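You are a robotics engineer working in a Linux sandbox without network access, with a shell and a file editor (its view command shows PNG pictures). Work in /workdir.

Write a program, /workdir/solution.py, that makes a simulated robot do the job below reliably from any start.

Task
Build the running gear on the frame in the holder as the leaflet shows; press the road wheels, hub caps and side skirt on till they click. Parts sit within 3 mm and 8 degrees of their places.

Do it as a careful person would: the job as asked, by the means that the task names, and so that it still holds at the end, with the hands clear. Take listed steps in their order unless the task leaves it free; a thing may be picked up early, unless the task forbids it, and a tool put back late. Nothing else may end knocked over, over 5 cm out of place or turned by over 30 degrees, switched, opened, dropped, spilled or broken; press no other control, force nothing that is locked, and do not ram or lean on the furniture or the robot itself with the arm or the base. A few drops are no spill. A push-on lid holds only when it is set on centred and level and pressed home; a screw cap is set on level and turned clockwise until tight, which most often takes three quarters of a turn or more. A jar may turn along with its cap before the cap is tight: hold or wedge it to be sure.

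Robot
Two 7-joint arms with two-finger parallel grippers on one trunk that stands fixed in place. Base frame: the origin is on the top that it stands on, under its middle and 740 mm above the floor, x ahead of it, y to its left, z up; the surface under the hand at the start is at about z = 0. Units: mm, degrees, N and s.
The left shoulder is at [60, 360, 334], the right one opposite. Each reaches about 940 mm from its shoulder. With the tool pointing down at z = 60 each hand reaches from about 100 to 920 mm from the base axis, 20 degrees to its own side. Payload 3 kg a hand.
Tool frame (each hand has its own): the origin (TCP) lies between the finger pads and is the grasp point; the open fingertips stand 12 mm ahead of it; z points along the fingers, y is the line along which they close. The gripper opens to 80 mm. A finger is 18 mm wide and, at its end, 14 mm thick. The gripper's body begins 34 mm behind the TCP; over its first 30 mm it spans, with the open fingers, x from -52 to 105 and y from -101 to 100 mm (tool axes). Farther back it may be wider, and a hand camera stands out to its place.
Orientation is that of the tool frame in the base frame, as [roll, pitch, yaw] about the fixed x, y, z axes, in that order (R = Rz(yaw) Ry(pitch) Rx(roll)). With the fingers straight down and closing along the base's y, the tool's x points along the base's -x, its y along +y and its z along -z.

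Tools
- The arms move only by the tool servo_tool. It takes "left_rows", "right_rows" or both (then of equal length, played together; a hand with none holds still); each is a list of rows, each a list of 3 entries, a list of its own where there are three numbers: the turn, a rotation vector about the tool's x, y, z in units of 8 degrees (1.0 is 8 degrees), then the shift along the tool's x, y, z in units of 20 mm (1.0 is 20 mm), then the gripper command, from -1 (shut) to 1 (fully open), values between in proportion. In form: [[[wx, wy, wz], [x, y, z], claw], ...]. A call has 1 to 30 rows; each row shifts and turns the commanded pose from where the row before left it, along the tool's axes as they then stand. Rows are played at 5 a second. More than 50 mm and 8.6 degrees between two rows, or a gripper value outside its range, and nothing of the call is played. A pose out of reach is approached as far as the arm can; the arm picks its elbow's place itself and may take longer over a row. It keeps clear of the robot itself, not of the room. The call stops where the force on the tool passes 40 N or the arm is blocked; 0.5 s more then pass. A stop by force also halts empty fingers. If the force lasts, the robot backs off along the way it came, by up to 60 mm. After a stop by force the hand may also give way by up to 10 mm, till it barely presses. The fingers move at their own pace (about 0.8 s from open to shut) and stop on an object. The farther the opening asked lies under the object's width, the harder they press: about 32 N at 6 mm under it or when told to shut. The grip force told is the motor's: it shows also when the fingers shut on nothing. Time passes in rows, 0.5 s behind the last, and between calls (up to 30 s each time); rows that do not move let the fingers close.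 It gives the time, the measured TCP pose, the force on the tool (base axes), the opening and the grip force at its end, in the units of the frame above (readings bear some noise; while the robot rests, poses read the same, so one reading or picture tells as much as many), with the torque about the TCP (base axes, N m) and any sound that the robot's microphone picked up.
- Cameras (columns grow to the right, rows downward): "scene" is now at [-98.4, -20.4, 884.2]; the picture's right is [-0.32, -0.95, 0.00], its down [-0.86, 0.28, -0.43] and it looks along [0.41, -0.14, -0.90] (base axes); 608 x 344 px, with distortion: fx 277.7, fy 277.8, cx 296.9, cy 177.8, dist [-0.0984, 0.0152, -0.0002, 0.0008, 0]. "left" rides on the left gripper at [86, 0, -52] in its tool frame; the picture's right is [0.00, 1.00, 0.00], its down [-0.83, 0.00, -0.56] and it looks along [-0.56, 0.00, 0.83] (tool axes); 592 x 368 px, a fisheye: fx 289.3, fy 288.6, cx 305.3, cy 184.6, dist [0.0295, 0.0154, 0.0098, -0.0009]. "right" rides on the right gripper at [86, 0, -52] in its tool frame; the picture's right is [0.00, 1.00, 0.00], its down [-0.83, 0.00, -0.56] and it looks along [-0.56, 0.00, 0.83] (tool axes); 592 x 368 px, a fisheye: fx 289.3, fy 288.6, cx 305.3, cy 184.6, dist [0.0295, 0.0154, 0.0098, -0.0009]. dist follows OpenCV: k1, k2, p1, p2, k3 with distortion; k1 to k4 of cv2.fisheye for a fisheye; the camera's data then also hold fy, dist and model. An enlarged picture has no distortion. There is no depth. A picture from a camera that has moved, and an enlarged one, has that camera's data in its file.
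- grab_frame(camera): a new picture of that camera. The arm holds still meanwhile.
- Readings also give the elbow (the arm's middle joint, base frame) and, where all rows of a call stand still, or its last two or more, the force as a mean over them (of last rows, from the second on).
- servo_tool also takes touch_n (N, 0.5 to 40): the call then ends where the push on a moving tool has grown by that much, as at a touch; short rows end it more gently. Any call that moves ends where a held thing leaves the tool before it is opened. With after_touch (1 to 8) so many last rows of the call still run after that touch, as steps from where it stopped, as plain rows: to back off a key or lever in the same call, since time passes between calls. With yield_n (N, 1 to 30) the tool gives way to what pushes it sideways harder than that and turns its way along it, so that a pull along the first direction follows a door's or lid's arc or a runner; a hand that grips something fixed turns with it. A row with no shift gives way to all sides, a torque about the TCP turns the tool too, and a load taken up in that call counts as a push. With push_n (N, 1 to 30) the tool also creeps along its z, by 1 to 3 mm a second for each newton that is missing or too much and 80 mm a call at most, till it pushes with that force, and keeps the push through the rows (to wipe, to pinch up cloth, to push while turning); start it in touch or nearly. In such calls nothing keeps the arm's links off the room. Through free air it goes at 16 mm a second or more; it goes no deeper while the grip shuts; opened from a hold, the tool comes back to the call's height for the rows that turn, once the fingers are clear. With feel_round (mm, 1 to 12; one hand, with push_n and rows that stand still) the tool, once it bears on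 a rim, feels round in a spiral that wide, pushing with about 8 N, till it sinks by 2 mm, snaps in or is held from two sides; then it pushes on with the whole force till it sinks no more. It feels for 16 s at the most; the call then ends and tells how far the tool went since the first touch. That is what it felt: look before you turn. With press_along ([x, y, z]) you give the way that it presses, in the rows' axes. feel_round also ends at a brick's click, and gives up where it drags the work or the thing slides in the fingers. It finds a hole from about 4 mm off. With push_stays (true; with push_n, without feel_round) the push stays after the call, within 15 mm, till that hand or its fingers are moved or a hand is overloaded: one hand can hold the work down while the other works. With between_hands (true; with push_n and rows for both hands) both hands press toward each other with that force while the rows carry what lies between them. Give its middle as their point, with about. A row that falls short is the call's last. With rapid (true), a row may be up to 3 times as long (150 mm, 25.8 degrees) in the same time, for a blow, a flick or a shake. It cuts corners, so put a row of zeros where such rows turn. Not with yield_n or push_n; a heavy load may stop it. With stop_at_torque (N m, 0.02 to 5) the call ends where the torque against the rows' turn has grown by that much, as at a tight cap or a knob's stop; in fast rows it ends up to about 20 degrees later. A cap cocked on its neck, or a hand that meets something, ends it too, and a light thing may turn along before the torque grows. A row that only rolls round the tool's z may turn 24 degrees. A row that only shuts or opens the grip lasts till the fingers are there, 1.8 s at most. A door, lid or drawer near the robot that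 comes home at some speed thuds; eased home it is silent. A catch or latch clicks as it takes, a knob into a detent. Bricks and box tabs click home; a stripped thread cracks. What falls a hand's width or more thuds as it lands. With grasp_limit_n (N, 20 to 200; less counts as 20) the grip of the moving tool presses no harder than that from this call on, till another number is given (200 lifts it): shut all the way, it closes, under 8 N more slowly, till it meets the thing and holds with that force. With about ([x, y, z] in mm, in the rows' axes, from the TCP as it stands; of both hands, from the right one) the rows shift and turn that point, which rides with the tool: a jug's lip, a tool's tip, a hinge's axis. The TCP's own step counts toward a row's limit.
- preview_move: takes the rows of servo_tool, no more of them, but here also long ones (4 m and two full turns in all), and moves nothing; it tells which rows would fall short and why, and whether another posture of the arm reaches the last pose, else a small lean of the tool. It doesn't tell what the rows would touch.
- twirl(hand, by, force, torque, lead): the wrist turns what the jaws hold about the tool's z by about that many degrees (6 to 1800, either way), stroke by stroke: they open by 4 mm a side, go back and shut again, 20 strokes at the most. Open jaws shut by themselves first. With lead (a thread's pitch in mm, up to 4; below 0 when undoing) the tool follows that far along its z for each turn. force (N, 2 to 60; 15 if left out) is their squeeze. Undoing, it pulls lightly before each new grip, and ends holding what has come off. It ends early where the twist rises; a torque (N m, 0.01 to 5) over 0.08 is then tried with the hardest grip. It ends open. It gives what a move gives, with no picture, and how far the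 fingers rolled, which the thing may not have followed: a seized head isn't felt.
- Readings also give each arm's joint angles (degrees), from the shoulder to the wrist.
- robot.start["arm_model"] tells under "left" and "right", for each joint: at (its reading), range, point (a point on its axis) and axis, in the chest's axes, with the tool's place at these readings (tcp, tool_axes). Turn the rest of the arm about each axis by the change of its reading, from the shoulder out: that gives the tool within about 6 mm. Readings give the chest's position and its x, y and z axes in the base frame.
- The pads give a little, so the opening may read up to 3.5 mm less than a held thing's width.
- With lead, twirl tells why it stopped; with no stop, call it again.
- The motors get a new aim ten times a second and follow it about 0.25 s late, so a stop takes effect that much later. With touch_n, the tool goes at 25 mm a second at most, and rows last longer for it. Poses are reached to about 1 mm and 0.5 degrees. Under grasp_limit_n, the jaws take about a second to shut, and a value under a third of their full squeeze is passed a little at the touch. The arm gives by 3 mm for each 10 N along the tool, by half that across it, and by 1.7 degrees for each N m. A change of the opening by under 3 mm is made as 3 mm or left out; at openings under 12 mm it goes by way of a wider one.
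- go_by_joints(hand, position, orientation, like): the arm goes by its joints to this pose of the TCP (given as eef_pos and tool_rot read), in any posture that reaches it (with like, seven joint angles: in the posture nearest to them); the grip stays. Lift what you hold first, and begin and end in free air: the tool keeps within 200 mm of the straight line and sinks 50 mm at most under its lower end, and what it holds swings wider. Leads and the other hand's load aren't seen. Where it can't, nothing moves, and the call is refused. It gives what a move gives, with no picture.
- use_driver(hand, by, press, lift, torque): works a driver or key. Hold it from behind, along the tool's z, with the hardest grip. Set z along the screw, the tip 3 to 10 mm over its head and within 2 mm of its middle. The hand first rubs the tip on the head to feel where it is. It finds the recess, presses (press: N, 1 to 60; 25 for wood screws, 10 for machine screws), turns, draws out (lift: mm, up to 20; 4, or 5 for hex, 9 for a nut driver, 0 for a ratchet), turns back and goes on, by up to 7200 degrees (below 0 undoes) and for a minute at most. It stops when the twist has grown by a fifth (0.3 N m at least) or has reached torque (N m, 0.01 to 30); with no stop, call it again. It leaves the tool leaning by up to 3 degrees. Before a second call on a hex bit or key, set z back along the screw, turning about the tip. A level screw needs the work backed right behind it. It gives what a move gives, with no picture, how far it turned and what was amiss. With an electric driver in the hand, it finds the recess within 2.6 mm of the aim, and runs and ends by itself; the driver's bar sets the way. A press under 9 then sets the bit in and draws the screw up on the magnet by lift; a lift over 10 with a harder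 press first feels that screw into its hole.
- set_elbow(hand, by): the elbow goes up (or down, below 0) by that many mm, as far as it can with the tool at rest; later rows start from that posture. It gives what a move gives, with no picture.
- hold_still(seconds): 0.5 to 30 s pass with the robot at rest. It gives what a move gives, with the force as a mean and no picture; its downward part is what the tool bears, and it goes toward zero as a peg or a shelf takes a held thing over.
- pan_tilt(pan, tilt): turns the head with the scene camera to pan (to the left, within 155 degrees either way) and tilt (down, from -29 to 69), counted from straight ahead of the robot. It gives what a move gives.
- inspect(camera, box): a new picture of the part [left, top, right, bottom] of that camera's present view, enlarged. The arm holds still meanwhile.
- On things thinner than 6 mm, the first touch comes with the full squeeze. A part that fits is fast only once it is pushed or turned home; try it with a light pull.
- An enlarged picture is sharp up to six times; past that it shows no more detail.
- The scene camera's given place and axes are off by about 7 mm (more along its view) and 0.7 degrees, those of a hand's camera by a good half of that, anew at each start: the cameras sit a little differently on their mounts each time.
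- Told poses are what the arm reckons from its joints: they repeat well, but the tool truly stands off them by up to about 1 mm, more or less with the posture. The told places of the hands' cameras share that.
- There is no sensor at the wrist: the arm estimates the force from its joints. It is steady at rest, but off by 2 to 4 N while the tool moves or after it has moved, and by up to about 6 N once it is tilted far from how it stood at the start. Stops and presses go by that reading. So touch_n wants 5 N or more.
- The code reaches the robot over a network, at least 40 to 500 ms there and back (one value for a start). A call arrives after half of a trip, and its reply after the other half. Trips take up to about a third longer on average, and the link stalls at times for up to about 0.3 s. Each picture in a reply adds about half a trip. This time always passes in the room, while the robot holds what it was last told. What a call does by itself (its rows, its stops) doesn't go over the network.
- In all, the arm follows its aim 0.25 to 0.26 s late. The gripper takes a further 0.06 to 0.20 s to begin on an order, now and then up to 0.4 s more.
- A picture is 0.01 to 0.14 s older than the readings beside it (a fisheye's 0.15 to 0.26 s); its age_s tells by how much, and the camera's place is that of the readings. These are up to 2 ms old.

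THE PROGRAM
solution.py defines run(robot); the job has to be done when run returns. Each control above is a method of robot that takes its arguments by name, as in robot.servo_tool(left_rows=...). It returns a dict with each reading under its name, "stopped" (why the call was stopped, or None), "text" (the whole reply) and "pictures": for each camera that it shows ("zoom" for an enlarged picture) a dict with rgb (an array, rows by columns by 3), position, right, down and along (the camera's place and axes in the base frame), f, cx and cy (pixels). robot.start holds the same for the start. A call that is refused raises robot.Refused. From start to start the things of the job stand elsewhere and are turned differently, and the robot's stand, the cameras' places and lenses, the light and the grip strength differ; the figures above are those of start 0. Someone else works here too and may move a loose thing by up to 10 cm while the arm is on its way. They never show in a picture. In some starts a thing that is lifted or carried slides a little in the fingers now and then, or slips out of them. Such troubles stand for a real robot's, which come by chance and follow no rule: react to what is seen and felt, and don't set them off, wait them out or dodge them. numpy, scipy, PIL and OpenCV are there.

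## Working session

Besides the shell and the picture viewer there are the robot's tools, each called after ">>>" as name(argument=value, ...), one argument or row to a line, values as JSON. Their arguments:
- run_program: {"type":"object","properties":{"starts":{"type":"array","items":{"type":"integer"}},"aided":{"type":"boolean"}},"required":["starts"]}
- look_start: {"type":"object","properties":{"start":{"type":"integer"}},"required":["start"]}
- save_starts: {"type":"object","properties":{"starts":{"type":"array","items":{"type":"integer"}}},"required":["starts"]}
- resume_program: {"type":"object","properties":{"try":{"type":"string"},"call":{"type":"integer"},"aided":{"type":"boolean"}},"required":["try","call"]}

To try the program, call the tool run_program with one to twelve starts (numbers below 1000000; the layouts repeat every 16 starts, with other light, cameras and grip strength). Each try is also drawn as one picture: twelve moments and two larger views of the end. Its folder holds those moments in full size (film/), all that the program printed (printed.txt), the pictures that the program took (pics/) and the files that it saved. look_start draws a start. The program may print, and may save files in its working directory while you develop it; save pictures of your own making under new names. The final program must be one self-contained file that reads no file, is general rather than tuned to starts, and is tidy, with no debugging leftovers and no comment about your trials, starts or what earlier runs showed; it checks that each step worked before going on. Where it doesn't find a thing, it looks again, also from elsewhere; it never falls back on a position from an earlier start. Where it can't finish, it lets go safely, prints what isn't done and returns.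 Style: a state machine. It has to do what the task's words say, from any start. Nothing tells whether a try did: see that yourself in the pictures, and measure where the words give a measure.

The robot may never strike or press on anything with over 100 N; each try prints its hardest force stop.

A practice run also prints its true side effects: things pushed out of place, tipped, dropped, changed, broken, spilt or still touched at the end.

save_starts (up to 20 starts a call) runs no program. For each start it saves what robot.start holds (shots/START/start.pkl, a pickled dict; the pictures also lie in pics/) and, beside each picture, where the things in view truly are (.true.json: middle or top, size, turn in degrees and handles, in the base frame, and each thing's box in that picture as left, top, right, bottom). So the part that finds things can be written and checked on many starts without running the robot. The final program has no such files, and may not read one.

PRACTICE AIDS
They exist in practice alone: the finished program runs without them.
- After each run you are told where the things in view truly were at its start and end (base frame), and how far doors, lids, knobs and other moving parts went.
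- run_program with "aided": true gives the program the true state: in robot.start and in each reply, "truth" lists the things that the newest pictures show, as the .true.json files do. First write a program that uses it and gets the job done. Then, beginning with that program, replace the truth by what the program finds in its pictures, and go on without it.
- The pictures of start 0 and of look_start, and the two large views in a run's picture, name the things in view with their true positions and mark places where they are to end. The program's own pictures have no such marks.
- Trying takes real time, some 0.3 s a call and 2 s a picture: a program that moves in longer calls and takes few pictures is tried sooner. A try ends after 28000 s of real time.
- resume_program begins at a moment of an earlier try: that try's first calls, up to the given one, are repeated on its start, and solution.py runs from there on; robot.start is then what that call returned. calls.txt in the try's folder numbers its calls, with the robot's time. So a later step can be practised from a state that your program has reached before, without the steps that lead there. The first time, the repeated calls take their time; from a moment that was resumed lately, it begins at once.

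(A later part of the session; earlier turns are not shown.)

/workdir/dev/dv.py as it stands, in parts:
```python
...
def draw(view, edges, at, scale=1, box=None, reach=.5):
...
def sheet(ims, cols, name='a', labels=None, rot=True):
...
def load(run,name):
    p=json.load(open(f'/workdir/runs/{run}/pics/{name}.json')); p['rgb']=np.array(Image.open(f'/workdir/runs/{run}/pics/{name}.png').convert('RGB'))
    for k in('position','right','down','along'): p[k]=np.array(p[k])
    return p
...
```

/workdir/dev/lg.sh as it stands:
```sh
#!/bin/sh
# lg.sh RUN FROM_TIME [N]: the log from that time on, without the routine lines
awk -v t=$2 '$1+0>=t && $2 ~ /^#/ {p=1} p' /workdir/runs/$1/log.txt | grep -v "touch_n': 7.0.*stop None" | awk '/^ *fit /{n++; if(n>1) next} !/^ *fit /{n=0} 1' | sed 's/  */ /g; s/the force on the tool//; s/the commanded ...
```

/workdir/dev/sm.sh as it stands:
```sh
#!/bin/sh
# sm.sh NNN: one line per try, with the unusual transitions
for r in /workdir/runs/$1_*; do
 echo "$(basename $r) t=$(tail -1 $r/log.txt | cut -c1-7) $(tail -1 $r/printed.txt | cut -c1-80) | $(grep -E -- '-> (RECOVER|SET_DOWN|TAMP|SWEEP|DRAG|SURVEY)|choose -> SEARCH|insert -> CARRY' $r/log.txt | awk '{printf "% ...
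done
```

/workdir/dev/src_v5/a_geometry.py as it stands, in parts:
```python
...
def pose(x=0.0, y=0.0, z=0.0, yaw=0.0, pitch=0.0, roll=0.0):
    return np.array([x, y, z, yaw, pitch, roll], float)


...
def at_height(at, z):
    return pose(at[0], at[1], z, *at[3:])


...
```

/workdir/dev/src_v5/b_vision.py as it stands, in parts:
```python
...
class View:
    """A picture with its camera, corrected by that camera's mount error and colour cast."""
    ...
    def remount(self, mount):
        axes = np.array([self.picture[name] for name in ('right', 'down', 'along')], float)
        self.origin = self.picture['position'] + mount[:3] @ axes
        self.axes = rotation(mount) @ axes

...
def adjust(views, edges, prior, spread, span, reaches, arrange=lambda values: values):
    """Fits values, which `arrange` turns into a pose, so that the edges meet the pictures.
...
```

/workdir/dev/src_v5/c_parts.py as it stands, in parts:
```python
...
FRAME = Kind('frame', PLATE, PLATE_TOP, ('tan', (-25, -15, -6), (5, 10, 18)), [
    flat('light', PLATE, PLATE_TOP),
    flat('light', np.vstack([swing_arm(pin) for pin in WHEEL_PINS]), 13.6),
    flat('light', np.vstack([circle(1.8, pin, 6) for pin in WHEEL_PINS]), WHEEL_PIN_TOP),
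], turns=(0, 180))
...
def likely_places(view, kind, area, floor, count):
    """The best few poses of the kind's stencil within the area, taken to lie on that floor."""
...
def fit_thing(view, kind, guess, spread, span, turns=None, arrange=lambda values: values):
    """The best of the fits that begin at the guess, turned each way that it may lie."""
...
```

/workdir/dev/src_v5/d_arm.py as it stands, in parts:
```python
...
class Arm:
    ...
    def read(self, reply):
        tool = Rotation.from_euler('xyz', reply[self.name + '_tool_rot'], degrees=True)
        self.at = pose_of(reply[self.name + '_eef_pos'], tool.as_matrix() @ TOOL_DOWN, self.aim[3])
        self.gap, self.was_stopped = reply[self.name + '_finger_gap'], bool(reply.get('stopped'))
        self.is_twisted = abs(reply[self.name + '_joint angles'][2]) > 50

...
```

>>> run_program(
  starts=[4800,4801,4802,4803,4804,4805,4806,4807,4808,4809,4810,4811],
)

```text
start 4800: the program ran to its end; ended at 611 s after 344 calls; force stops 0; side effects: none; picture: runs/048_start4800/film.png
truly, at the start (base frame, mm): smooth idler middle [336.0, 248.0, 14.0], turned -92.0 degrees; toothed sprocket middle [428.0, -461.0, 14.0], turned -76.0 degrees; moulded track middle [244.0, -63.0, 11.0], turned 88.0 degrees; big road wheel middle [213.0, 180.0, 14.0], turned -92.0 degrees; big road wheel middle [293.0, 177.0, 14.0], turned -92.0 degrees; big road wheel middle [373.0, 175.0, 14.0], turned -92.0 degrees; big road wheel middle [294.0, -419.0, 14.0], turned -76.0 degrees; big road wheel middle [372.0, -400.0, 14.0], turned -76.0 degrees; big road wheel middle [450.0, -381.0, 14.0], turned -76.0 degrees; hub cap middle [256.0, 251.0, 11.0], turned -92.0 degrees; hub cap middle [350.0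, -480.0, 11.0], turned -76.0 degrees; side skirt middle [487.0, -78.0, 6.0], turned -83.0 degrees; leaflet middle [643.0, -85.0, 133.0], turned -89.0 degrees; blue kitting tray middle [294.0, 213.0, 7.0], turned -92.0 degrees; track side frame middle [380.0, -110.0, 25.0], turned -90.0 degrees
truly, at the end (base frame, mm): smooth idler middle [382.0, 29.0, 23.0], turned -90.0 degrees; toothed sprocket middle [381.0, -249.0, 23.0], turned -79.0 degrees; moulded track middle [374.0, -110.0, 23.0], turned -90.0 degrees; big road wheel middle [369.0, -170.0, 23.0], turned -92.0 degrees; big road wheel middle [369.0, -50.0, 23.0], turned -92.0 degrees; big road wheel middle [369.0, -90.0, 23.0], turned -92.0 degrees; big road wheel middle [369.0, -210.0, 23.0], turned -137.0 degrees; big road wheel middle [369.0, -10.0, 23.0], turned -60.0 degrees; big road wheel middle [369.0, -130.0, 23.0], turned -76.0 degrees; hub cap middle [381.0, -249.0, 37.0], turned -92.0 degrees; hub cap middle [381.0, 29.0, 37.0], turned -75.0 degrees; side skirt middle [400.0, -110.0, 38.0], turned -90.0 degrees; blue kitting tray middle [381.0, -435.0, 7.0], turned -76.0 degrees
The running gear is complete.

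start 4801: the program ran to its end; ended at 592 s after 371 calls; force stops 0; side effects: none; picture: runs/048_start4801/film.png
truly, at the start (base frame, mm): smooth idler middle [423.0, 333.0, 14.0], turned -87.0 degrees; toothed sprocket middle [463.0, -362.0, 14.0], turned -85.0 degrees; moulded track middle [184.0, 42.0, 9.0], turned 93.0 degrees; big road wheel middle [308.0, 254.0, 14.0], turned -87.0 degrees; big road wheel middle [388.0, 259.0, 14.0], turned -87.0 degrees; big road wheel middle [468.0, 264.0, 14.0], turned -87.0 degrees; big road wheel middle [338.0, -301.0, 14.0], turned -85.0 degrees; big road wheel middle [417.0, -294.0, 14.0], turned -85.0 degrees; big road wheel middle [497.0, -287.0, 14.0], turned -85.0 degrees; hub cap middle [343.0, 328.0, 11.0], turned -87.0 degrees; hub cap middle [384.0, -369.0, 11.0], turned -85.0 degrees; side skirt middle [501.0, 15.0, 6.0], turned 98.0 degrees; leaflet middle [650.0, 10.0, 133.0], turned -91.0 degrees; blue kitting tray middle [385.0, 295.0, 7.0], turned -87.0 degrees; track side frame middle [380.0, -10.0, 25.0], turned -90.0 degrees; red tape gun middle [158.0, 704.0, 29.0], turned 10.0 degrees
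truly, at the end (base frame, mm): smooth idler middle [381.0, 129.0, 23.0], turned -84.0 degrees; toothed sprocket middle [380.0, -149.0, 23.0], turned -79.0 degrees; moulded track middle [374.0, -11.0, 23.0], turned -90.0 degrees; big road wheel middle [369.0, -70.0, 23.0], turned -86.0 degrees; big road wheel middle [369.0, 10.0, 23.0], turned -86.0 degrees; big road wheel middle [369.0, 50.0, 23.0], turned -86.0 degrees; big road wheel middle [369.0, -110.0, 23.0], turned -100.0 degrees; big road wheel middle [369.0, 90.0, 23.0], turned -68.0 degrees; big road wheel middle [369.0, -30.0, 23.0], turned -85.0 degrees; hub cap middle [381.0, 129.0, 37.0], turned -85.0 degrees; hub cap middle [381.0, -149.0, 37.0], turned -84.0 degrees; side skirt middle [400.0, -10.0, 38.0], turned -90.0 degrees; blue kitting tray middle [420.0, -330.0, 7.0], turned -85.0 degrees
The running gear is complete.

start 4802: the program ran to its end; ended at 518 s after 357 calls; force stops 0; side effects: none; picture: runs/048_start4802/film.png
truly, at the start (base frame, mm): smooth idler middle [398.0, 272.0, 14.0], turned -112.0 degrees; toothed sprocket middle [515.0, -436.0, 14.0], turned -87.0 degrees; moulded track middle [132.0, -104.0, 9.0], turned -97.0 degrees; big road wheel middle [259.0, 250.0, 14.0], turned -112.0 degrees; big road wheel middle [334.0, 220.0, 14.0], turned -112.0 degrees; big road wheel middle [408.0, 191.0, 14.0], turned -112.0 degrees; big road wheel middle [391.0, -370.0, 14.0], turned -87.0 degrees; big road wheel middle [471.0, -366.0, 14.0], turned -87.0 degrees; big road wheel middle [551.0, -362.0, 14.0], turned -87.0 degrees; hub cap middle [323.0, 302.0, 11.0], turned -112.0 degrees; hub cap middle [435.0, -440.0, 11.0], turned -87.0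 degrees; side skirt middle [465.0, -63.0, 6.0], turned -82.0 degrees; leaflet middle [648.0, -59.0, 133.0], turned -92.0 degrees; blue kitting tray middle [347.0, 254.0, 7.0], turned -112.0 degrees; track side frame middle [380.0, -60.0, 25.0], turned -90.0 degrees; blue kitting tray middle [473.0, -402.0, 7.0], turned -87.0 degrees
truly, at the end (base frame, mm): smooth idler middle [381.0, 78.0, 23.0], turned -79.0 degrees; toothed sprocket middle [381.0, -199.0, 23.0], turned -78.0 degrees; moulded track middle [374.0, -62.0, 23.0], turned -90.0 degrees; big road wheel middle [369.0, -160.0, 23.0], turned -127.0 degrees; big road wheel middle [369.0, -40.0, 23.0], turned -111.0 degrees; big road wheel middle [369.0, 0.0, 23.0], turned -112.0 degrees; big road wheel middle [369.0, 40.0, 23.0], turned -71.0 degrees; big road wheel middle [369.0, -80.0, 23.0], turned -87.0 degrees; big road wheel middle [369.0, -120.0, 23.0], turned -87.0 degrees; hub cap middle [381.0, -199.0, 37.0], turned -98.0 degrees; hub cap middle [381.0, 79.0, 37.0], turned -87.0 degrees; side skirt middle [400.0, -60.0, 38.0], turned -90.0 degrees
The running gear is complete.

start 4803: the program ran to its end; ended at 517 s after 350 calls; force stops 0; side effects: none; picture: runs/048_start4803/film.png
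truly, at the start (base frame, mm): smooth idler middle [466.0, 369.0, 14.0], turned -82.0 degrees; toothed sprocket middle [420.0, -396.0, 14.0], turned -86.0 degrees; moulded track middle [130.0, -7.0, 9.0], turned -81.0 degrees; big road wheel middle [357.0, 282.0, 14.0], turned -82.0 degrees; big road wheel middle [436.0, 293.0, 14.0], turned -82.0 degrees; big road wheel middle [515.0, 303.0, 14.0], turned -82.0 degrees; big road wheel middle [296.0, -332.0, 14.0], turned -86.0 degrees; big road wheel middle [375.0, -327.0, 14.0], turned -86.0 degrees; big road wheel middle [455.0, -322.0, 14.0], turned -86.0 degrees; hub cap middle [387.0, 359.0, 11.0], turned -82.0 degrees; hub cap middle [340.0, -401.0, 11.0], turned -86.0 degrees; side skirt middle [284.0, 13.0, 6.0], turned -84.0 degrees; leaflet middle [644.0, -17.0, 133.0], turned -89.0 degrees; blue kitting tray middle [431.0, 328.0, 7.0], turned -82.0 degrees; track side frame middle [380.0, -10.0, 25.0], turned -90.0 degrees
truly, at the end (base frame, mm): smooth idler middle [380.0, 128.0, 23.0], turned -88.0 degrees; toothed sprocket middle [381.0, -149.0, 23.0], turned -49.0 degrees; moulded track middle [374.0, -11.0, 23.0], turned -90.0 degrees; big road wheel middle [369.0, 10.0, 23.0], turned -82.0 degrees; big road wheel middle [369.0, 50.0, 23.0], turned -82.0 degrees; big road wheel middle [369.0, 90.0, 23.0], turned -66.0 degrees; big road wheel middle [369.0, -110.0, 23.0], turned -92.0 degrees; big road wheel middle [369.0, -30.0, 23.0], turned -86.0 degrees; big road wheel middle [369.0, -70.0, 23.0], turned -85.0 degrees; hub cap middle [381.0, 129.0, 37.0], turned -79.0 degrees; hub cap middle [381.0, -149.0, 37.0], turned -103.0 degrees; side skirt middle [400.0, -10.0, 38.0], turned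 -90.0 degrees; blue kitting tray middle [378.0, -363.0, 7.0], turned -86.0 degrees; blue kitting tray middle [431.0, 328.0, 7.0], turned -82.0 degrees
The running gear is complete.

start 4804: the program ran to its end; ended at 498 s after 340 calls; force stops 0; side effects: none; picture: runs/048_start4804/film.png
truly, at the start (base frame, mm): smooth idler middle [317.0, 344.0, 14.0], turned -70.0 degrees; toothed sprocket middle [482.0, -399.0, 14.0], turned -96.0 degrees; moulded track middle [199.0, -12.0, 10.0], turned 113.0 degrees; big road wheel middle [230.0, 235.0, 14.0], turned -70.0 degrees; big road wheel middle [305.0, 263.0, 14.0], turned -70.0 degrees; big road wheel middle [380.0, 291.0, 14.0], turned -70.0 degrees; big road wheel middle [370.0, -316.0, 14.0], turned -96.0 degrees; big road wheel middle [450.0, -324.0, 14.0], turned -96.0 degrees; big road wheel middle [529.0, -332.0, 14.0], turned -96.0 degrees; hub cap middle [242.0, 316.0, 11.0], turned -70.0 degrees; hub cap middle [403.0, -391.0, 11.0], turned -96.0 degrees; side skirt middle [497.0, 62.0, 6.0], turned -95.0 degrees; leaflet middle [648.0, -10.0, 133.0], turned -90.0 degrees; blue kitting tray middle [292.0, 297.0, 7.0], turned -70.0 degrees; track side frame middle [380.0, -10.0, 25.0], turned -90.0 degrees
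truly, at the end (base frame, mm): smooth idler middle [380.0, 129.0, 23.0], turned -74.0 degrees; toothed sprocket middle [381.0, -148.0, 23.0], turned -96.0 degrees; moulded track middle [373.0, -10.0, 23.0], turned -90.0 degrees; big road wheel middle [369.0, -70.0, 23.0], turned -72.0 degrees; big road wheel middle [369.0, -110.0, 23.0], turned -81.0 degrees; big road wheel middle [369.0, 10.0, 23.0], turned -70.0 degrees; big road wheel middle [369.0, 50.0, 23.0], turned -96.0 degrees; big road wheel middle [369.0, 90.0, 23.0], turned -90.0 degrees; big road wheel middle [369.0, -30.0, 23.0], turned -96.0 degrees; hub cap middle [381.0, -149.0, 37.0], turned -104.0 degrees; hub cap middle [381.0, 129.0, 37.0], turned -97.0 degrees; side skirt middle [400.0, -10.0, 38.0], turned -90.0 degrees; blue kitting tray middle [446.0, -360.0, 7.0], turned -96.0 degrees
The running gear is complete.

start 4805: the program ran to its end; ended at 503 s after 351 calls; force stops 0; side effects: none; picture: runs/048_start4805/film.png
truly, at the start (base frame, mm): smooth idler middle [444.0, 389.0, 14.0], turned -92.0 degrees; toothed sprocket middle [364.0, -421.0, 14.0], turned -120.0 degrees; moulded track middle [231.0, -29.0, 11.0], turned -76.0 degrees; big road wheel middle [322.0, 321.0, 14.0], turned -92.0 degrees; big road wheel middle [402.0, 318.0, 14.0], turned -92.0 degrees; big road wheel middle [482.0, 315.0, 14.0], turned -92.0 degrees; big road wheel middle [296.0, -298.0, 14.0], turned -120.0 degrees; big road wheel middle [365.0, -338.0, 14.0], turned -120.0 degrees; big road wheel middle [435.0, -379.0, 14.0], turned -120.0 degrees; hub cap middle [364.0, 392.0, 11.0], turned -92.0 degrees; side skirt middle [464.0, -3.0, 6.0], turned -84.0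 degrees; leaflet middle [644.0, -6.0, 133.0], turned -91.0 degrees; track side frame middle [380.0, -10.0, 25.0], turned -90.0 degrees; blue kitting tray middle [403.0, 354.0, 7.0], turned -92.0 degrees
truly, at the end (base frame, mm): smooth idler middle [382.0, 129.0, 23.0], turned -91.0 degrees; toothed sprocket middle [381.0, -149.0, 23.0], turned -126.0 degrees; moulded track middle [374.0, -10.0, 23.0], turned -90.0 degrees; big road wheel middle [369.0, -30.0, 23.0], turned -106.0 degrees; big road wheel middle [369.0, -110.0, 23.0], turned -48.0 degrees; big road wheel middle [369.0, 50.0, 23.0], turned -117.0 degrees; big road wheel middle [369.0, -70.0, 23.0], turned -120.0 degrees; big road wheel middle [369.0, 10.0, 23.0], turned -120.0 degrees; big road wheel middle [369.0, 90.0, 23.0], turned -104.0 degrees; hub cap middle [381.0, 129.0, 37.0], turned -104.0 degrees; hub cap middle [381.0, -149.0, 37.0], turned -119.0 degrees; side skirt middle [400.0, -10.0, 38.0], turned -90.0 degrees; blue kitting tray middle [403.0, 354.0, 7.0], turned -92.0 degrees; blue kitting tray middle [347.0, -370.0, 7.0], turned -120.0 degrees
The running gear is complete.

start 4806: the program ran to its end; ended at 482 s after 336 calls; force stops 0; side effects: none; picture: runs/048_start4806/film.png
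truly, at the start (base frame, mm): smooth idler middle [454.0, 385.0, 14.0], turned -74.0 degrees; toothed sprocket middle [371.0, -367.0, 14.0], turned -91.0 degrees; moulded track middle [202.0, 4.0, 10.0], turned 90.0 degrees; big road wheel middle [359.0, 283.0, 14.0], turned -74.0 degrees; big road wheel middle [436.0, 305.0, 14.0], turned -74.0 degrees; big road wheel middle [513.0, 326.0, 14.0], turned -74.0 degrees; big road wheel middle [253.0, -293.0, 14.0], turned -91.0 degrees; big road wheel middle [333.0, -294.0, 14.0], turned -91.0 degrees; big road wheel middle [413.0, -296.0, 14.0], turned -91.0 degrees; hub cap middle [377.0, 363.0, 11.0], turned -74.0 degrees; hub cap middle [291.0, -366.0, 11.0], turned -91.0 degrees; side skirt middle [510.0, -26.0, 6.0], turned -92.0 degrees; leaflet middle [648.0, -10.0, 133.0], turned -90.0 degrees; blue kitting tray middle [426.0, 339.0, 7.0], turned -74.0 degrees; track side frame middle [380.0, -10.0, 25.0], turned -90.0 degrees
truly, at the end (base frame, mm): smooth idler middle [381.0, 129.0, 23.0], turned -74.0 degrees; toothed sprocket middle [381.0, -148.0, 23.0], turned -96.0 degrees; moulded track middle [374.0, -9.0, 23.0], turned -90.0 degrees; big road wheel middle [369.0, 10.0, 23.0], turned -75.0 degrees; big road wheel middle [369.0, 50.0, 23.0], turned -74.0 degrees; big road wheel middle [369.0, 90.0, 23.0], turned -58.0 degrees; big road wheel middle [369.0, -110.0, 23.0], turned -77.0 degrees; big road wheel middle [369.0, -70.0, 23.0], turned -91.0 degrees; big road wheel middle [369.0, -30.0, 23.0], turned -91.0 degrees; hub cap middle [381.0, 129.0, 37.0], turned -74.0 degrees; hub cap middle [381.0, -149.0, 37.0], turned -92.0 degrees; side skirt middle [400.0, -10.0, 38.0], turned -90.0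 degrees; blue kitting tray middle [426.0, 339.0, 7.0], turned -74.0 degrees
The running gear is complete.

start 4807: the program ran to its end; ended at 545 s after 225 calls; force stops 0; side effects: none; picture: runs/048_start4807/film.png
truly, at the start (base frame, mm): smooth idler middle [537.0, 396.0, 14.0], turned -99.0 degrees; toothed sprocket middle [336.0, -332.0, 14.0], turned -98.0 degrees; moulded track middle [238.0, -9.0, 11.0], turned 104.0 degrees; big road wheel middle [408.0, 344.0, 14.0], turned -99.0 degrees; big road wheel middle [487.0, 331.0, 14.0], turned -99.0 degrees; big road wheel middle [566.0, 319.0, 14.0], turned -99.0 degrees; big road wheel middle [226.0, -245.0, 14.0], turned -98.0 degrees; big road wheel middle [305.0, -255.0, 14.0], turned -98.0 degrees; big road wheel middle [385.0, -266.0, 14.0], turned -98.0 degrees; hub cap middle [458.0, 409.0, 11.0], turned -99.0 degrees; hub cap middle [256.0, -321.0, 11.0], turned -98.0 degrees; side skirt middle [484.0, 39.0, 6.0], turned -83.0 degrees; leaflet middle [639.0, -16.0, 133.0], turned -90.0 degrees; track side frame middle [380.0, 40.0, 25.0], turned -90.0 degrees; blue kitting tray middle [492.0, 367.0, 7.0], turned -99.0 degrees
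truly, at the end (base frame, mm): smooth idler middle [537.0, 396.0, 14.0], turned -99.0 degrees; toothed sprocket middle [336.0, -332.0, 14.0], turned -98.0 degrees; moulded track middle [238.0, -9.0, 11.0], turned 104.0 degrees; big road wheel middle [408.0, 344.0, 14.0], turned -99.0 degrees; big road wheel middle [488.0, 330.0, 14.0], turned -99.0 degrees; big road wheel middle [565.0, 319.0, 14.0], turned -99.0 degrees; big road wheel middle [226.0, -245.0, 14.0], turned -98.0 degrees; big road wheel middle [305.0, -255.0, 14.0], turned -98.0 degrees; big road wheel middle [384.0, -266.0, 14.0], turned -98.0 degrees; hub cap middle [458.0, 408.0, 11.0], turned -99.0 degrees; hub cap middle [256.0, -321.0, 11.0], turned -98.0 degrees; side skirt middle [484.0, 39.0, 6.0], turned -83.0 degrees
Not done: road wheel 3, road wheel 2, road wheel 1, road wheel 4, road wheel 5, road wheel 6, sprocket, idler, front hub cap, rear hub cap, track, side skirt

start 4808: the program ran to its end; ended at 639 s after 339 calls; force stops 0; side effects: none; picture: runs/048_start4808/film.png
truly, at the start (base frame, mm): smooth idler middle [340.0, 373.0, 14.0], turned -83.0 degrees; toothed sprocket middle [324.0, -377.0, 14.0], turned -101.0 degrees; moulded track middle [233.0, 3.0, 11.0], turned -92.0 degrees; big road wheel middle [229.0, 287.0, 14.0], turned -83.0 degrees; big road wheel middle [309.0, 297.0, 14.0], turned -83.0 degrees; big road wheel middle [388.0, 307.0, 14.0], turned -83.0 degrees; big road wheel middle [221.0, -283.0, 14.0], turned -101.0 degrees; big road wheel middle [299.0, -298.0, 14.0], turned -101.0 degrees; big road wheel middle [378.0, -314.0, 14.0], turned -101.0 degrees; hub cap middle [260.0, 364.0, 11.0], turned -83.0 degrees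; side skirt middle [478.0, 73.0, 6.0], turned -94.0 degrees; leaflet middle [642.0, -16.0, 133.0], turned -92.0 degrees; blue kitting tray middle [304.0, 333.0, 7.0], turned -83.0 degrees; track side frame middle [380.0, -10.0, 25.0], turned -90.0 degrees; red tape gun middle [158.0, 704.0, 29.0], turned 10.0 degrees
truly, at the end (base frame, mm): smooth idler middle [381.0, 129.0, 23.0], turned -82.0 degrees; toothed sprocket middle [381.0, -149.0, 23.0], turned -97.0 degrees; moulded track middle [373.0, -10.0, 23.0], turned -90.0 degrees; big road wheel middle [369.0, -110.0, 23.0], turned -128.0 degrees; big road wheel middle [369.0, 90.0, 23.0], turned -65.0 degrees; big road wheel middle [369.0, 10.0, 23.0], turned -83.0 degrees; big road wheel middle [369.0, -70.0, 23.0], turned -73.0 degrees; big road wheel middle [369.0, -30.0, 23.0], turned -103.0 degrees; big road wheel middle [369.0, 50.0, 23.0], turned -103.0 degrees; hub cap middle [381.0, 129.0, 37.0], turned -43.0 degrees; hub cap middle [381.0, -149.0, 37.0], turned -43.0 degrees; side skirt middle [400.0, -10.0, 38.0], turned -90.0 degrees
The running gear is complete.

start 4809: the program ran to its end; ended at 687 s after 388 calls; force stops 0; side effects: none; picture: runs/048_start4809/film.png
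truly, at the start (base frame, mm): smooth idler middle [356.0, 362.0, 14.0], turned -69.0 degrees; toothed sprocket middle [408.0, -406.0, 14.0], turned -92.0 degrees; moulded track middle [230.0, -55.0, 11.0], turned -92.0 degrees; big road wheel middle [271.0, 251.0, 14.0], turned -69.0 degrees; big road wheel middle [346.0, 280.0, 14.0], turned -69.0 degrees; big road wheel middle [420.0, 309.0, 14.0], turned -69.0 degrees; big road wheel middle [291.0, -330.0, 14.0], turned -92.0 degrees; big road wheel middle [371.0, -333.0, 14.0], turned -92.0 degrees; big road wheel middle [451.0, -335.0, 14.0], turned -92.0 degrees; hub cap middle [282.0, 332.0, 11.0], turned -69.0 degrees; hub cap middle [328.0, -403.0, 11.0], turned -92.0 degrees; side skirt middle [495.0, 37.0, 6.0], turned 88.0 degrees; leaflet middle [650.0, -41.0, 133.0], turned -90.0 degrees; blue kitting tray middle [332.0, 313.0, 7.0], turned -69.0 degrees; track side frame middle [380.0, -10.0, 25.0], turned -90.0 degrees; red tape gun middle [158.0, 704.0, 29.0], turned 10.0 degrees
truly, at the end (base frame, mm): smooth idler middle [381.0, 129.0, 23.0], turned -84.0 degrees; toothed sprocket middle [381.0, -149.0, 23.0], turned -96.0 degrees; moulded track middle [374.0, -10.0, 23.0], turned -90.0 degrees; big road wheel middle [369.0, -70.0, 23.0], turned -70.0 degrees; big road wheel middle [369.0, 90.0, 23.0], turned -54.0 degrees; big road wheel middle [369.0, 50.0, 23.0], turned -69.0 degrees; big road wheel middle [369.0, -110.0, 23.0], turned -108.0 degrees; big road wheel middle [369.0, 10.0, 23.0], turned -92.0 degrees; big road wheel middle [369.0, -30.0, 23.0], turned -92.0 degrees; hub cap middle [381.0, 129.0, 37.0], turned -75.0 degrees; hub cap middle [381.0, -149.0, 37.0], turned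 -122.0 degrees; side skirt middle [400.0, -10.0, 38.0], turned -90.0 degrees; blue kitting tray middle [370.0, -369.0, 7.0], turned -92.0 degrees
The running gear is complete.

start 4810: the program ran to its end; ended at 546 s after 360 calls; force stops 0; side effects: none; picture: runs/048_start4810/film.png
truly, at the start (base frame, mm): smooth idler middle [437.0, 356.0, 14.0], turned -100.0 degrees; toothed sprocket middle [315.0, -369.0, 14.0], turned -93.0 degrees; moulded track middle [120.0, 72.0, 9.0], turned 85.0 degrees; big road wheel middle [306.0, 307.0, 14.0], turned -100.0 degrees; big road wheel middle [385.0, 292.0, 14.0], turned -100.0 degrees; big road wheel middle [463.0, 277.0, 14.0], turned -100.0 degrees; big road wheel middle [199.0, -290.0, 14.0], turned -93.0 degrees; big road wheel middle [279.0, -295.0, 14.0], turned -93.0 degrees; big road wheel middle [359.0, -300.0, 14.0], turned -93.0 degrees; hub cap middle [359.0, 370.0, 11.0], turned -100.0 degrees; side skirt middle [427.0, -96.0, 6.0], turned 104.0 degrees; leaflet middle [597.0, -30.0, 133.0], turned -92.0 degrees; blue kitting tray middle [391.0, 327.0, 7.0], turned -100.0 degrees; track side frame middle [330.0, -10.0, 25.0], turned -90.0 degrees
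truly, at the end (base frame, mm): smooth idler middle [331.0, 128.0, 23.0], turned -101.0 degrees; toothed sprocket middle [332.0, -149.0, 23.0], turned -96.0 degrees; moulded track middle [325.0, -10.0, 23.0], turned -90.0 degrees; big road wheel middle [319.0, -71.0, 23.0], turned -104.0 degrees; big road wheel middle [319.0, 49.0, 23.0], turned -101.0 degrees; big road wheel middle [319.0, 89.0, 23.0], turned -86.0 degrees; big road wheel middle [319.0, -111.0, 23.0], turned -80.0 degrees; big road wheel middle [319.0, -31.0, 23.0], turned -94.0 degrees; big road wheel middle [319.0, 9.0, 23.0], turned -93.0 degrees; hub cap middle [331.0, 128.0, 37.0], turned -105.0 degrees; hub cap middle [331.0, -150.0, 37.0], turned -35.0 degrees; side skirt middle [350.0, -10.0, 38.0], turned -90.0 degrees; blue kitting tray middle [391.0, 327.0, 7.0], turned -100.0 degrees
The running gear is complete.

start 4811: the program ran to its end; ended at 553 s after 338 calls; force stops 0; side effects: none; picture: runs/048_start4811/film.png
truly, at the start (base frame, mm): smooth idler middle [395.0, 376.0, 14.0], turned -85.0 degrees; toothed sprocket middle [443.0, -406.0, 14.0], turned -101.0 degrees; moulded track middle [191.0, 50.0, 10.0], turned -88.0 degrees; big road wheel middle [281.0, 294.0, 14.0], turned -85.0 degrees; big road wheel middle [361.0, 301.0, 14.0], turned -85.0 degrees; big road wheel middle [441.0, 307.0, 14.0], turned -85.0 degrees; big road wheel middle [340.0, -312.0, 14.0], turned -101.0 degrees; big road wheel middle [418.0, -327.0, 14.0], turned -101.0 degrees; big road wheel middle [497.0, -343.0, 14.0], turned -101.0 degrees; hub cap middle [315.0, 369.0, 11.0], turned -85.0 degrees; hub cap middle [365.0, -390.0, 11.0], turned -101.0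 degrees; side skirt middle [488.0, -75.0, 6.0], turned -93.0 degrees; leaflet middle [639.0, 7.0, 133.0], turned -92.0 degrees; blue kitting tray middle [358.0, 336.0, 7.0], turned -85.0 degrees; track side frame middle [380.0, -10.0, 25.0], turned -90.0 degrees
truly, at the end (base frame, mm): smooth idler middle [382.0, 129.0, 23.0], turned -85.0 degrees; toothed sprocket middle [382.0, -148.0, 23.0], turned -96.0 degrees; moulded track middle [375.0, -10.0, 23.0], turned -90.0 degrees; big road wheel middle [369.0, -110.0, 23.0], turned -100.0 degrees; big road wheel middle [369.0, 10.0, 23.0], turned -84.0 degrees; big road wheel middle [369.0, 50.0, 23.0], turned -84.0 degrees; big road wheel middle [369.0, -70.0, 23.0], turned -103.0 degrees; big road wheel middle [369.0, 90.0, 23.0], turned -88.0 degrees; big road wheel middle [369.0, -30.0, 23.0], turned -103.0 degrees; hub cap middle [381.0, -149.0, 37.0], turned -84.0 degrees; hub cap middle [381.0, 129.0, 37.0], turned -103.0 degrees; side skirt middle [400.0, -10.0, 38.0], turned -90.0 degrees; blue kitting tray middle [411.0, -363.0, 7.0], turned -101.0 degrees; blue kitting tray middle [358.0, 336.0, 7.0], turned -85.0 degrees
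The running gear is complete.
```

```bash
cd /workdir; sh dev/sm.sh 048; sh dev/lg.sh 048_start4807 0 48
```

```text
048_start4800 t= 609.9  The running gear is complete. | 302:carry>SET_DOWN 501:grasp>RECOVER 556:choose>DRAG  feel=1 tw=0 lim=0 prev=0
048_start4801 t= 591.5  The running gear is complete. | 51:calibrate>SURVEY 508:choose>DRAG 538:carry>SET_DOWN  feel=0 tw=2 lim=0 prev=0
048_start4802 t= 517.4  The running gear is complete. | 303:carry>SET_DOWN 460:insert>CARRY  feel=1 tw=0 lim=0 prev=0
048_start4803 t= 517.0  The running gear is complete. | 389:carry>SET_DOWN  feel=2 tw=0 lim=0 prev=0
048_start4804 t= 497.8  The running gear is complete. | 454:choose>DRAG  feel=0 tw=0 lim=0 prev=0
048_start4805 t= 502.4  The running gear is complete. | 456:choose>DRAG  feel=1 tw=0 lim=0 prev=0
048_start4806 t= 481.5  The running gear is complete. | 433:choose>DRAG  feel=0 tw=0 lim=0 prev=0
048_start4807 t= 545.1  Not done: road wheel 3, road wheel 2, road wheel 1, road wheel 4, road wheel 5,  | 28:calibrate>SURVEY 57:calibrate>SURVEY 151:grasp>RECOVER 166:grasp>RECOVER 185:grasp>RECOVER 212:grasp>RECOVER 251:grasp>RECOVER 356:grasp>RECOVER 371:grasp>RECOVER 390:grasp>RECOVER 408:grasp>RECOVER 444:grasp>RECOVER 466:grasp>RECOVER 522:grasp>RECOVER  feel=0 tw=0 lim=0 prev=0
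048_start4808 t= 637.6  The running gear is complete. |  feel=0 tw=0 lim=0 prev=0
048_start4809 t= 686.1  The running gear is complete. | 468:carry>SET_DOWN 585:choose>DRAG 618:carry>SET_DOWN  feel=3 tw=5 lim=0 prev=0
048_start4810 t= 545.9  The running gear is complete. | 268:carry>SET_DOWN 495:carry>SET_DOWN  feel=2 tw=0 lim=0 prev=0
048_start4811 t= 552.5  The running gear is complete. | 498:choose>DRAG  feel=1 tw=1 lim=0 prev=0
 9.5 #0-7 survey -> CALIBRATE 
 28.1 #7-15 calibrate -> SURVEY [(None, array([0., 0., 0., 0., 0., 0.])), (None, array([0., 0., 0., 0., 0., 0.]))] leaflet [590.7 -37.4 0. 0.5 0. 0. ]
 38.9 #15-22 survey -> CALIBRATE 
 57.9 #22-30 calibrate -> SURVEY [(None, array([0., 0., 0., 0., 0., 0.])), (None, array([0., 0., 0., 0., 0., 0.]))] leaflet [597.2 -29.9 0. 0.2 0. 0. ]
 68.5 #30-37 survey -> CALIBRATE 
 109.2 #37-55 calibrate -> SEARCH [(array([359.2, 19.7, 0.1, -0. , 0. , 0. ]), array([-20.7, -14.1, -5.3, -0.1, 0.1, -0.1])), (array([361.3, 20. , 0. , -0.1, 0. , 0. ]), array([ 18.6, -14. , -18.2, -0.2, -0.2, 
 115.5 #55-60 search -> CHOOSE road[387.5 321.1 6. ] road[465.6 307.6 6. ] road[543.7 295. 6. ] road[ 364.2 -287. 6. ] road[ 285.1 -275.9 6. ] road[ 205.8 -264.7 6. ] road[353.7 205.5 2. ] spro[ 315.3 -353.6 6.
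 115.5 #60-61 choose -> APPROACH road wheel 3 SEAT left part [387.5 321.1 6. 0. ] start [387.5 321.1 20.5 -90. 0. 0. ] open 48 room 12.1 end [349.3 39.8 29.5 -90. 0. 0. ] tilt 0>0
 136.2 #61-63 approach -> CHOOSE road[465.5 351.3 6. ] road[386.9 363.4 6.1] hub [437.5 428.2 6. ]
 136.2 #63-64 choose -> APPROACH road wheel 3 SEAT left part [386.9 363.4 6.1 0. ] start [386.9 363.4 20.6 -90. 0. 0. ] open 48 room 7.6 end [349.3 39.8 29.5 -90. 0. 0. ] tilt 0>0
 140.9 #64-66 approach -> CHOOSE road[387. 363.4 6.1] road[465.6 351.4 6. ] idle[516.1 416.1 5.9] hub [437.7 428. 5.9]
 140.9 #66-67 choose -> GRASP road wheel 3 SEAT left part [387. 363.4 6.1 0. ] start [387. 363.4 20.6 -90. 0. 0. ] open 48 room 7.6 end [349.3 39.8 29.5 -90. 0. 0. ] tilt 0>0
 #72 {'touch_n': 7.0} pos [387.6 363.1 33.8] F [ 0. 0.3 -0.3] gap 48.1 heard None stop row 4 (left hand):  changed by as much as was asked; 
 #73 {'touch_n': 7.0} pos [388.1 363.3 33.8] F [ 0.7 -0.1 -0.3] gap 48.1 heard None stop row 3 (left hand):  changed by as much as was asked; 
 151.6 #67-73 grasp -> RECOVER at [388.1 363.3 33.8 -90. -0.2 0.1] gap 48.1 tw 0
 154.3 #73-76 recover -> CHOOSE road[465.6 351.6 6. ] road[387.6 364. 6.1] road[544.2 339.6 6. ] idle[516. 416.3 5.9] hub [437.5 428.4 5.9]
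 154.3 #76-77 choose -> GRASP road wheel 3 SEAT left part [387.6 364. 6.1 0. ] start [387.6 364. 20.6 -60. 0. 0. ] open 48 room 8.6 end [349.3 39.8 29.5 -90. 0. 0. ] tilt 0>0
 #81 {'touch_n': 7.0} pos [387.2 363.8 24.6] F [-0.4 -0.2 0.6] gap 48.1 heard None stop row 7 (left hand):  changed by as much as was asked; 
 #82 {'touch_n': 7.0} pos [387.3 363.8 24.5] F [0.3 0.6 1.2] gap 47.7 heard None stop row 2 (left hand):  changed by as much as was asked; 
 166.8 #77-82 grasp -> RECOVER at [387.3 363.8 24.5 -60.1 -0.1 -0.1] gap 47.7 tw 0
 169.4 #82-85 recover -> CHOOSE road[379.2 351.4 6.1] road[457.1 338.9 6. ] road[535.2 327.2 6. ] idle[507.3 403.6 5.9] hub [429.2 415.8 5.9]
 169.4 #85-86 choose -> GRASP road wheel 3 SEAT left part [379.2 351.4 6.1 0. ] start [379.2 351.4 20.6 -30. 0. 0. ] open 48 room 14.6 end [349.3 39.8 29.5 -90. 0. 0. ] tilt 0>0
 185.9 #86-92 grasp -> RECOVER at [379.9 351.4 20.6 -30. 0. -0.1] gap 0.0 tw 0
 189.1 #92-95 recover -> CHOOSE road[379.6 336.6 6.1] road[457.3 324.1 6. ] road[535.7 312. 6. ] idle[507.5 388.9 5.9] hub [429.4 401. 5.9]
 189.1 #95-96 choose -> GRASP road wheel 3 SEAT left part [379.6 336.6 6.1 0. ] start [379.6 336.6 20.6 -60. 0. 0. ] open 48 room 8.4 end [349.3 39.8 29.5 -90. 0. 0. ] tilt 0>0
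 #104 {'touch_n': 7.0} pos [379.8 336.8 33.9] F [-0.3 -0.6 1.1] gap 48.5 heard None stop row 3 (left hand):  changed by as much as was asked; 
 #105 {'touch_n': 7.0} pos [380. 336.9 33.9] F [-0.2 0.2 0.4] gap 48.5 heard None stop row 2 (left hand):  changed by as much as was asked; 
 212.5 #96-105 grasp -> RECOVER at [380. 336.9 33.9 -59.9 0.2 0. ] gap 48.5 tw 0
 215.2 #105-108 recover -> CHOOSE road[380.2 351.3 6.1] road[457.6 338.8 6. ] road[536. 326.8 6. ] idle[507.9 403.6 5.9] hub [429.6 415.8 5.9]
 229.7 #108-111 choose -> APPROACH road wheel 3 SEAT right part [ 364.2 -287. 6. 0. ] start [ 364.2 -287. 20.5 90. 0. 0. ] open 48 room 13.0 end [349.3 39.8 29.5 90. 0. 0. ] tilt 0>0
 233.9 #111-113 approach -> CHOOSE road[ 365.8 -286.7 6.2] spro[ 316.8 -352. 6.1] hub [ 236.8 -340.8 5.9]
 233.9 #113-114 choose -> GRASP road wheel 3 SEAT right part [ 365.8 -286.7 6.2 0. ] start [ 365.8 -286.7 20.7 90. 0. 0. ] open 48 room 11.9 end [349.3 39.8 29.5 90. 0. 0. ] tilt 0>0
 #117 {'touch_n': 7.0} pos [ 367. -287.1 33.6] F [-1.2 -0.3 2.1] gap 48.1 heard None stop row 4 (right hand):  changed by as much as was asked; 
 #118 {'touch_n': 7.0} pos [ 367.5 -287.3 33.5] F [0.2 0.1 2.3] gap 48.1 heard None stop row 3 (right hand):  changed by as much as was asked; 
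 251.4 #114-118 grasp -> RECOVER at [ 367.5 -287.3 33.5 90. 0. -0.2] gap 48.1 tw 0
 254.1 #118-121 recover -> HUNT spro[ 316.2 -351.8 6.1] hub [ 236.2 -340.9 5.9]
 260.9 #121-126 hunt -> EXAMINE [375.3 314.3 6. 0. ] [ 365.8 -286.7 6.2 0. ]
 273.7 #126-132 examine -> EXAMINE 
 297.6 #132-140 examine -> EXAMINE 
 297.6 #140-140 examine -> SEARCH 
 308.2 #140-145 search -> CHOOSE road[388.1 321.3 6. ] road[542.8 294.8 6. ] road[465.2 307.6 6. ] road[ 363.7 -287.1 6. ] road[ 285.2 -275.9 6. ] road[ 205.8 -264.7 6. ] road[ 353.2 -169. 2. ] road[353.6 205.5
 308.2 #145-146 choose -> APPROACH road wheel 3 SEAT left part [388.1 321.3 6. 0. ] start [388.1 321.3 20.5 -90. 0. 0. ] open 48 room 10.8 end [349.3 39.8 29.5 -90. 0. 0. ] tilt 0>0
 332.2 #146-148 approach -> CHOOSE road[465.2 351. 6. ] road[387.9 363.5 6.1] hub [437.1 427.9 6. ]
 332.2 #148-149 choose -> APPROACH road wheel 3 SEAT left part [465.2 307.6 6. 0. ] start [465.2 307.6 20.5 -90. 0. 0. ] open 48 room 11.6 end [349.3 39.8 29.5 -90. 0. 0. ] tilt 0>0
 339.8 #149-151 approach -> CHOOSE road[388. 363. 6.2] road[544.4 338.5 6.1] road[465.6 350.5 6.1] idle[516.2 415.4 5.9]
 339.8 #151-152 choose -> APPROACH road wheel 3 SEAT left part [465.6 350.5 6.1 0. ] start [465.6 350.5 20.6 -90. 0. 0. ] open 48 room 11.7 end [349.3 39.8 29.5 -90. 0. 0. ] tilt 0>0
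 347.3 #152-154 approach -> CHOOSE road[387.8 363.6 6.1] road[465.3 351.1 6.1] road[543.9 339.2 6. ] idle[515.8 415.8 5.8] hub [436.9 427.8 5.9]
 347.3 #154-155 choose -> GRASP road wheel 3 SEAT left part [465.3 351.1 6.1 0. ] start [465.3 351.1 20.6 -90. 0. 0. ] open 48 room 11.6 end [349.3 39.8 29.5 -90. 0. 0. ] tilt 0>0
```

```bash
cd /workdir/dev; ls ../runs/048_start4807/pics | grep png | head -32 | tr '\n' ' '; grep -m1 "calibrate -> SEARCH" ../runs/048_start4807/log.txt; head -8 ../runs/048_start4801/log.txt | cut -c1-330; cat > t62.py <<'E'
exec(open('dv.py').read())
run='048_start4807'
names=sorted(os.path.basename(f)[:-4] for f in glob.glob(f'/workdir/runs/{run}/pics/*.png'))
def head(zoom,scene):
    for place in likely_places(View(load(run,scene)), FRAME, (150, 700, -500, 500), 0, 3):
        fr,sup,_=fit_thing(View(load(run,zoom)), FRAME, place, (30, 30, 15, 5, 0, 0), 12)
        print(scene,place,fr,sup); return at_height(fr,0)
sc=[n for n in names if 'scene' in n][1:4]; zs=[n for n in names if 'zoom' in n][:3]; ls=[n for n in names if 'left' in n][1:10]
ims=[]
for k in range(3):
    fr=head(zs[k],sc[k]); pics=[load(run,n) for n in ls[3*k:3*k+3]]
    views=[View(p) for p in pics]
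    def arrange(values):
        for view in views: view.remount(values[6:])
        return values[:6]
    for pr in (fr,pose(380,40)):
      for span in (0,6,10,15,25,35):
        v,s,iv=adjust(views, FRAME.edges, np.r_[pr,np.zeros(6)], np.r_[(30, 30, 0.5, 3, 0, 0), (5, 5, 8, 0.5, 0.5, 0.5)], span, (5, 4, 3, 2, 1, 0.5, 0.5), arrange)
        print('  ',span,v[[0,1,3,6,7,8,9,10,11]],round(float(s),2),round(iv,2))
    if k==0: ims=[draw(View(p),FRAME.edges,fr) for p in pics]
sheet(ims,2)
E
python3 t62.py
```

```text
000_left.png 000_right.png 000_scene.png 007_scene.png 008_zoom.png 011_left.png 016_left.png 019_left.png 026_scene.png 027_zoom.png 030_left.png 035_left.png 038_left.png 045_scene.png 046_zoom.png 049_left.png 054_left.png 057_left.png 062_right.png 065_right.png 070_right.png 074_zoom.png 075_zoom.png 076_zoom.png 080_left.png 084_left.png 095_left.png 106_left.png 118_left.png 133_left.png 139_right.png 148_right.png  109.2 #37-55 calibrate -> SEARCH [(array([359.2,  19.7,   0.1,  -0. ,   0. ,   0. ]), array([-20.7, -14.1,  -5.3,  -0.1,   0.1,  -0.1])), (array([361.3,  20. ,   0. ,  -0.1,   0. ,   0. ]), array([ 18.6, -14. , -18.2,  -0.2,  -0.2,   0.3]))] leaflet [550.8 -39.2   0.    0.3   0.    0. ]
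   9.9 #0-7 survey -> CALIBRATE 
  51.9 #7-25 calibrate -> SURVEY [(array([380. ,  -9.7,   0. ,   0. ,   0. ,   0. ]), array([ 0.7, -3. , -2.4, -0.2,  0.3, -0.3])), (None, array([0., 0., 0., 0., 0., 0.]))] leaflet [578.5   8.7   0.   -0.9   0.    0. ]
  62.4 #25-32 survey -> CALIBRATE 
  81.6 #32-40 calibrate -> SEARCH [(array([380. ,  -9.7,   0. ,   0. ,   0. ,   0. ]), array([ 0.7, -3. , -2.4, -0.2,  0.3, -0.3])), (array([379.9, -11.5,  -0. ,  -0.1,   0. ,   0. ]), array([ 3.9, -1.6, -7.9,  0.3, -0.5,  0.4]))] leaflet [582.6   8.5   0.   -0.7   0.    0. ]
  88.2 #40-45 search -> CHOOSE road[467.1 263.2   6. ] road[387.4 258.2   6. ] road[307.6 253.6   6. ] road[ 336.7 -301.4    6. ] road[ 416.2 -294.3    6. ] road[ 495.9 -287.4    6. ] spro[ 462.8 -362.7    6. ] idle[423.3 332.8   6. ] hub [343.4 328.1   6. ] hub [ 383.1 -369.9    6. ] trac[183.4  41.7   2.  183.2] side[501.   14
  88.2 #45-46 choose -> APPROACH road wheel 3 SEAT left part [387.4 258.2   6.    0. ] start [387.4 258.2  20.5 -90.    0.    0. ] open 48 room 13.8 end [369.    9.4  29.5 -90.    0.    0. ] tilt 0>0
 106.8 #46-48 approach -> CHOOSE road[466.8 264.7   6.2] road[387.4 259.8   6.2] road[308.  254.8   6.1] idle[422.9 333.5   5.8] hub [343.2 328.5   5.8]
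 106.8 #48-49 choose -> GRASP road wheel 3 SEAT left part [387.4 259.8   6.2   0. ] start [387.4 259.8  20.7 -90.    0.    0. ] open 48 room 13.5 end [369.    9.4  29.5 -90.    0.    0. ] tilt 0>0
007_scene [399.  22.   0.   0.   0.   0.] [399.37  21.72  -4.03   0.1    0.     0.  ] 0.95360667
   0 [402.06  26.41  -0.03   0.58  -2.67  -0.89  -0.05   0.08  -0.05] 0.06 0.82
   6 [398.84  29.84  -0.07   4.23  -6.39  -8.54  -0.13  -0.02  -0.13] 0.2 0.83
   10 [406.55  24.3   -0.05  11.36   0.    -4.14  -0.25  -0.2   -0.09] 0.19 0.83
   15 [385.59  26.08  -0.05  -8.31  -1.1   -4.51  -0.09   0.23   0.18] 0.25 0.83
   25 [358.91  19.52  -0.03 -20.78 -14.39  -5.32  -0.09   0.18  -0.02] 0.79 0.84
   35 [378.9   39.63  -0.04  -1.08   2.04   5.98  -0.12   0.11   0.01] 0.87 0.82
   0 [378.9   39.62  -0.04  -1.08   2.05   5.99  -0.12   0.11   0.01] 0.87 0.82
   6 [378.9   39.63  -0.04  -1.08   2.04   5.97  -0.12   0.11   0.01] 0.87 0.82
   10 [378.9   39.63  -0.04  -1.08   2.04   5.98  -0.12   0.11   0.01] 0.87 0.82
   15 [378.9   39.62  -0.04  -1.08   2.05   5.99  -0.12   0.11   0.01] 0.87 0.82
   25 [378.9   39.63  -0.04  -1.08   2.04   5.99  -0.12   0.11   0.01] 0.87 0.82
   35 [378.9   39.63  -0.04  -1.08   2.05   5.98  -0.12   0.11   0.01] 0.87 0.82
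026_scene [405.  31.   0.   0.   0.   0.] [403.38  29.22  -0.87  -0.05   0.     0.  ] 0.9591144
   0 [406.57  37.56  -0.13   4.27  -2.02   4.36  -0.24  -0.12   0.04] 0.09 0.82
   6 [403.23  28.33  -0.14   2.55  -3.51  -5.52  -0.07  -0.02   0.06] 0.09 0.84
   10 [397.84  42.36  -0.03   4.05  -7.04  -5.08  -0.07  -0.09  -0.32] 0.2 0.82
   15 [409.51  53.88  -0.02  15.8   -8.04  -2.49  -0.19  -0.37  -0.44] 0.23 0.82
   25 [403.59  59.73  -0.03  22.75 -14.27  -5.38  -0.28  -0.2   -0.11] 0.62 0.82
   35 [378.96  39.47  -0.02  -1.08   2.21   6.15  -0.11   0.1   -0.05] 0.94 0.82
   0 [378.96  39.47  -0.02  -1.08   2.22   6.15  -0.11   0.1   -0.06] 0.94 0.82
   6 [378.96  39.47  -0.02  -1.09   2.21   6.15  -0.11   0.1   -0.05] 0.94 0.82
   10 [378.96  39.47  -0.02  -1.08   2.22   6.15  -0.11   0.1   -0.05] 0.94 0.82
   15 [378.96  39.47  -0.02  -1.08   2.22   6.15  -0.11   0.1   -0.06] 0.93 0.82
   25 [378.96  39.47  -0.02  -1.08   2.21   6.15  -0.11   0.1   -0.05] 0.94 0.82
   35 [378.96  39.47  -0.02  -1.08   2.22   6.15  -0.11   0.1   -0.05] 0.94 0.82
045_scene [390.  16.   0.   0.   0.   0.] [393.3   16.52  -8.07   0.29   0.     0.  ] 0.94968796
   0 [396.39  22.14  -0.02   2.05  -0.72  -3.51  -0.14   0.04   0.16] 0.16 0.83
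   6 [394.74  14.39  -0.02   0.99   4.71   0.23  -0.12   0.31   0.62] 0.24 0.84
   10 [390.85  19.52  -0.02  -3.69   2.63  -3.1   -0.1    0.19   0.35] 0.25 0.84
   15 [369.58  19.7   -0.02 -10.35 -14.06  -5.33  -0.07   0.12  -0.08] 0.54 0.83
   25 [359.19  19.65  -0.03 -20.72 -14.08  -5.29  -0.06   0.13  -0.06] 0.83 0.83
   35 [379.17  39.75  -0.03  -0.94   2.09   5.95  -0.09   0.07   0.04] 0.93 0.81
   0 [379.17  39.75  -0.03  -0.94   2.1    5.95  -0.09   0.07   0.04] 0.93 0.81
   6 [379.17  39.75  -0.03  -0.93   2.1    5.95  -0.09   0.07   0.04] 0.93 0.81
   10 [379.17  39.75  -0.03  -0.94   2.1    5.95  -0.09   0.07   0.04] 0.93 0.81
   15 [379.16  39.75  -0.03  -0.94   2.1    5.95  -0.09   0.07   0.04] 0.93 0.81
   25 [379.16  39.75  -0.03  -0.94   2.1    5.95  -0.09   0.07   0.04] 0.93 0.81
   35 [379.16  39.75  -0.03  -0.94   2.1    5.95  -0.09   0.07   0.04] 0.93 0.81
```

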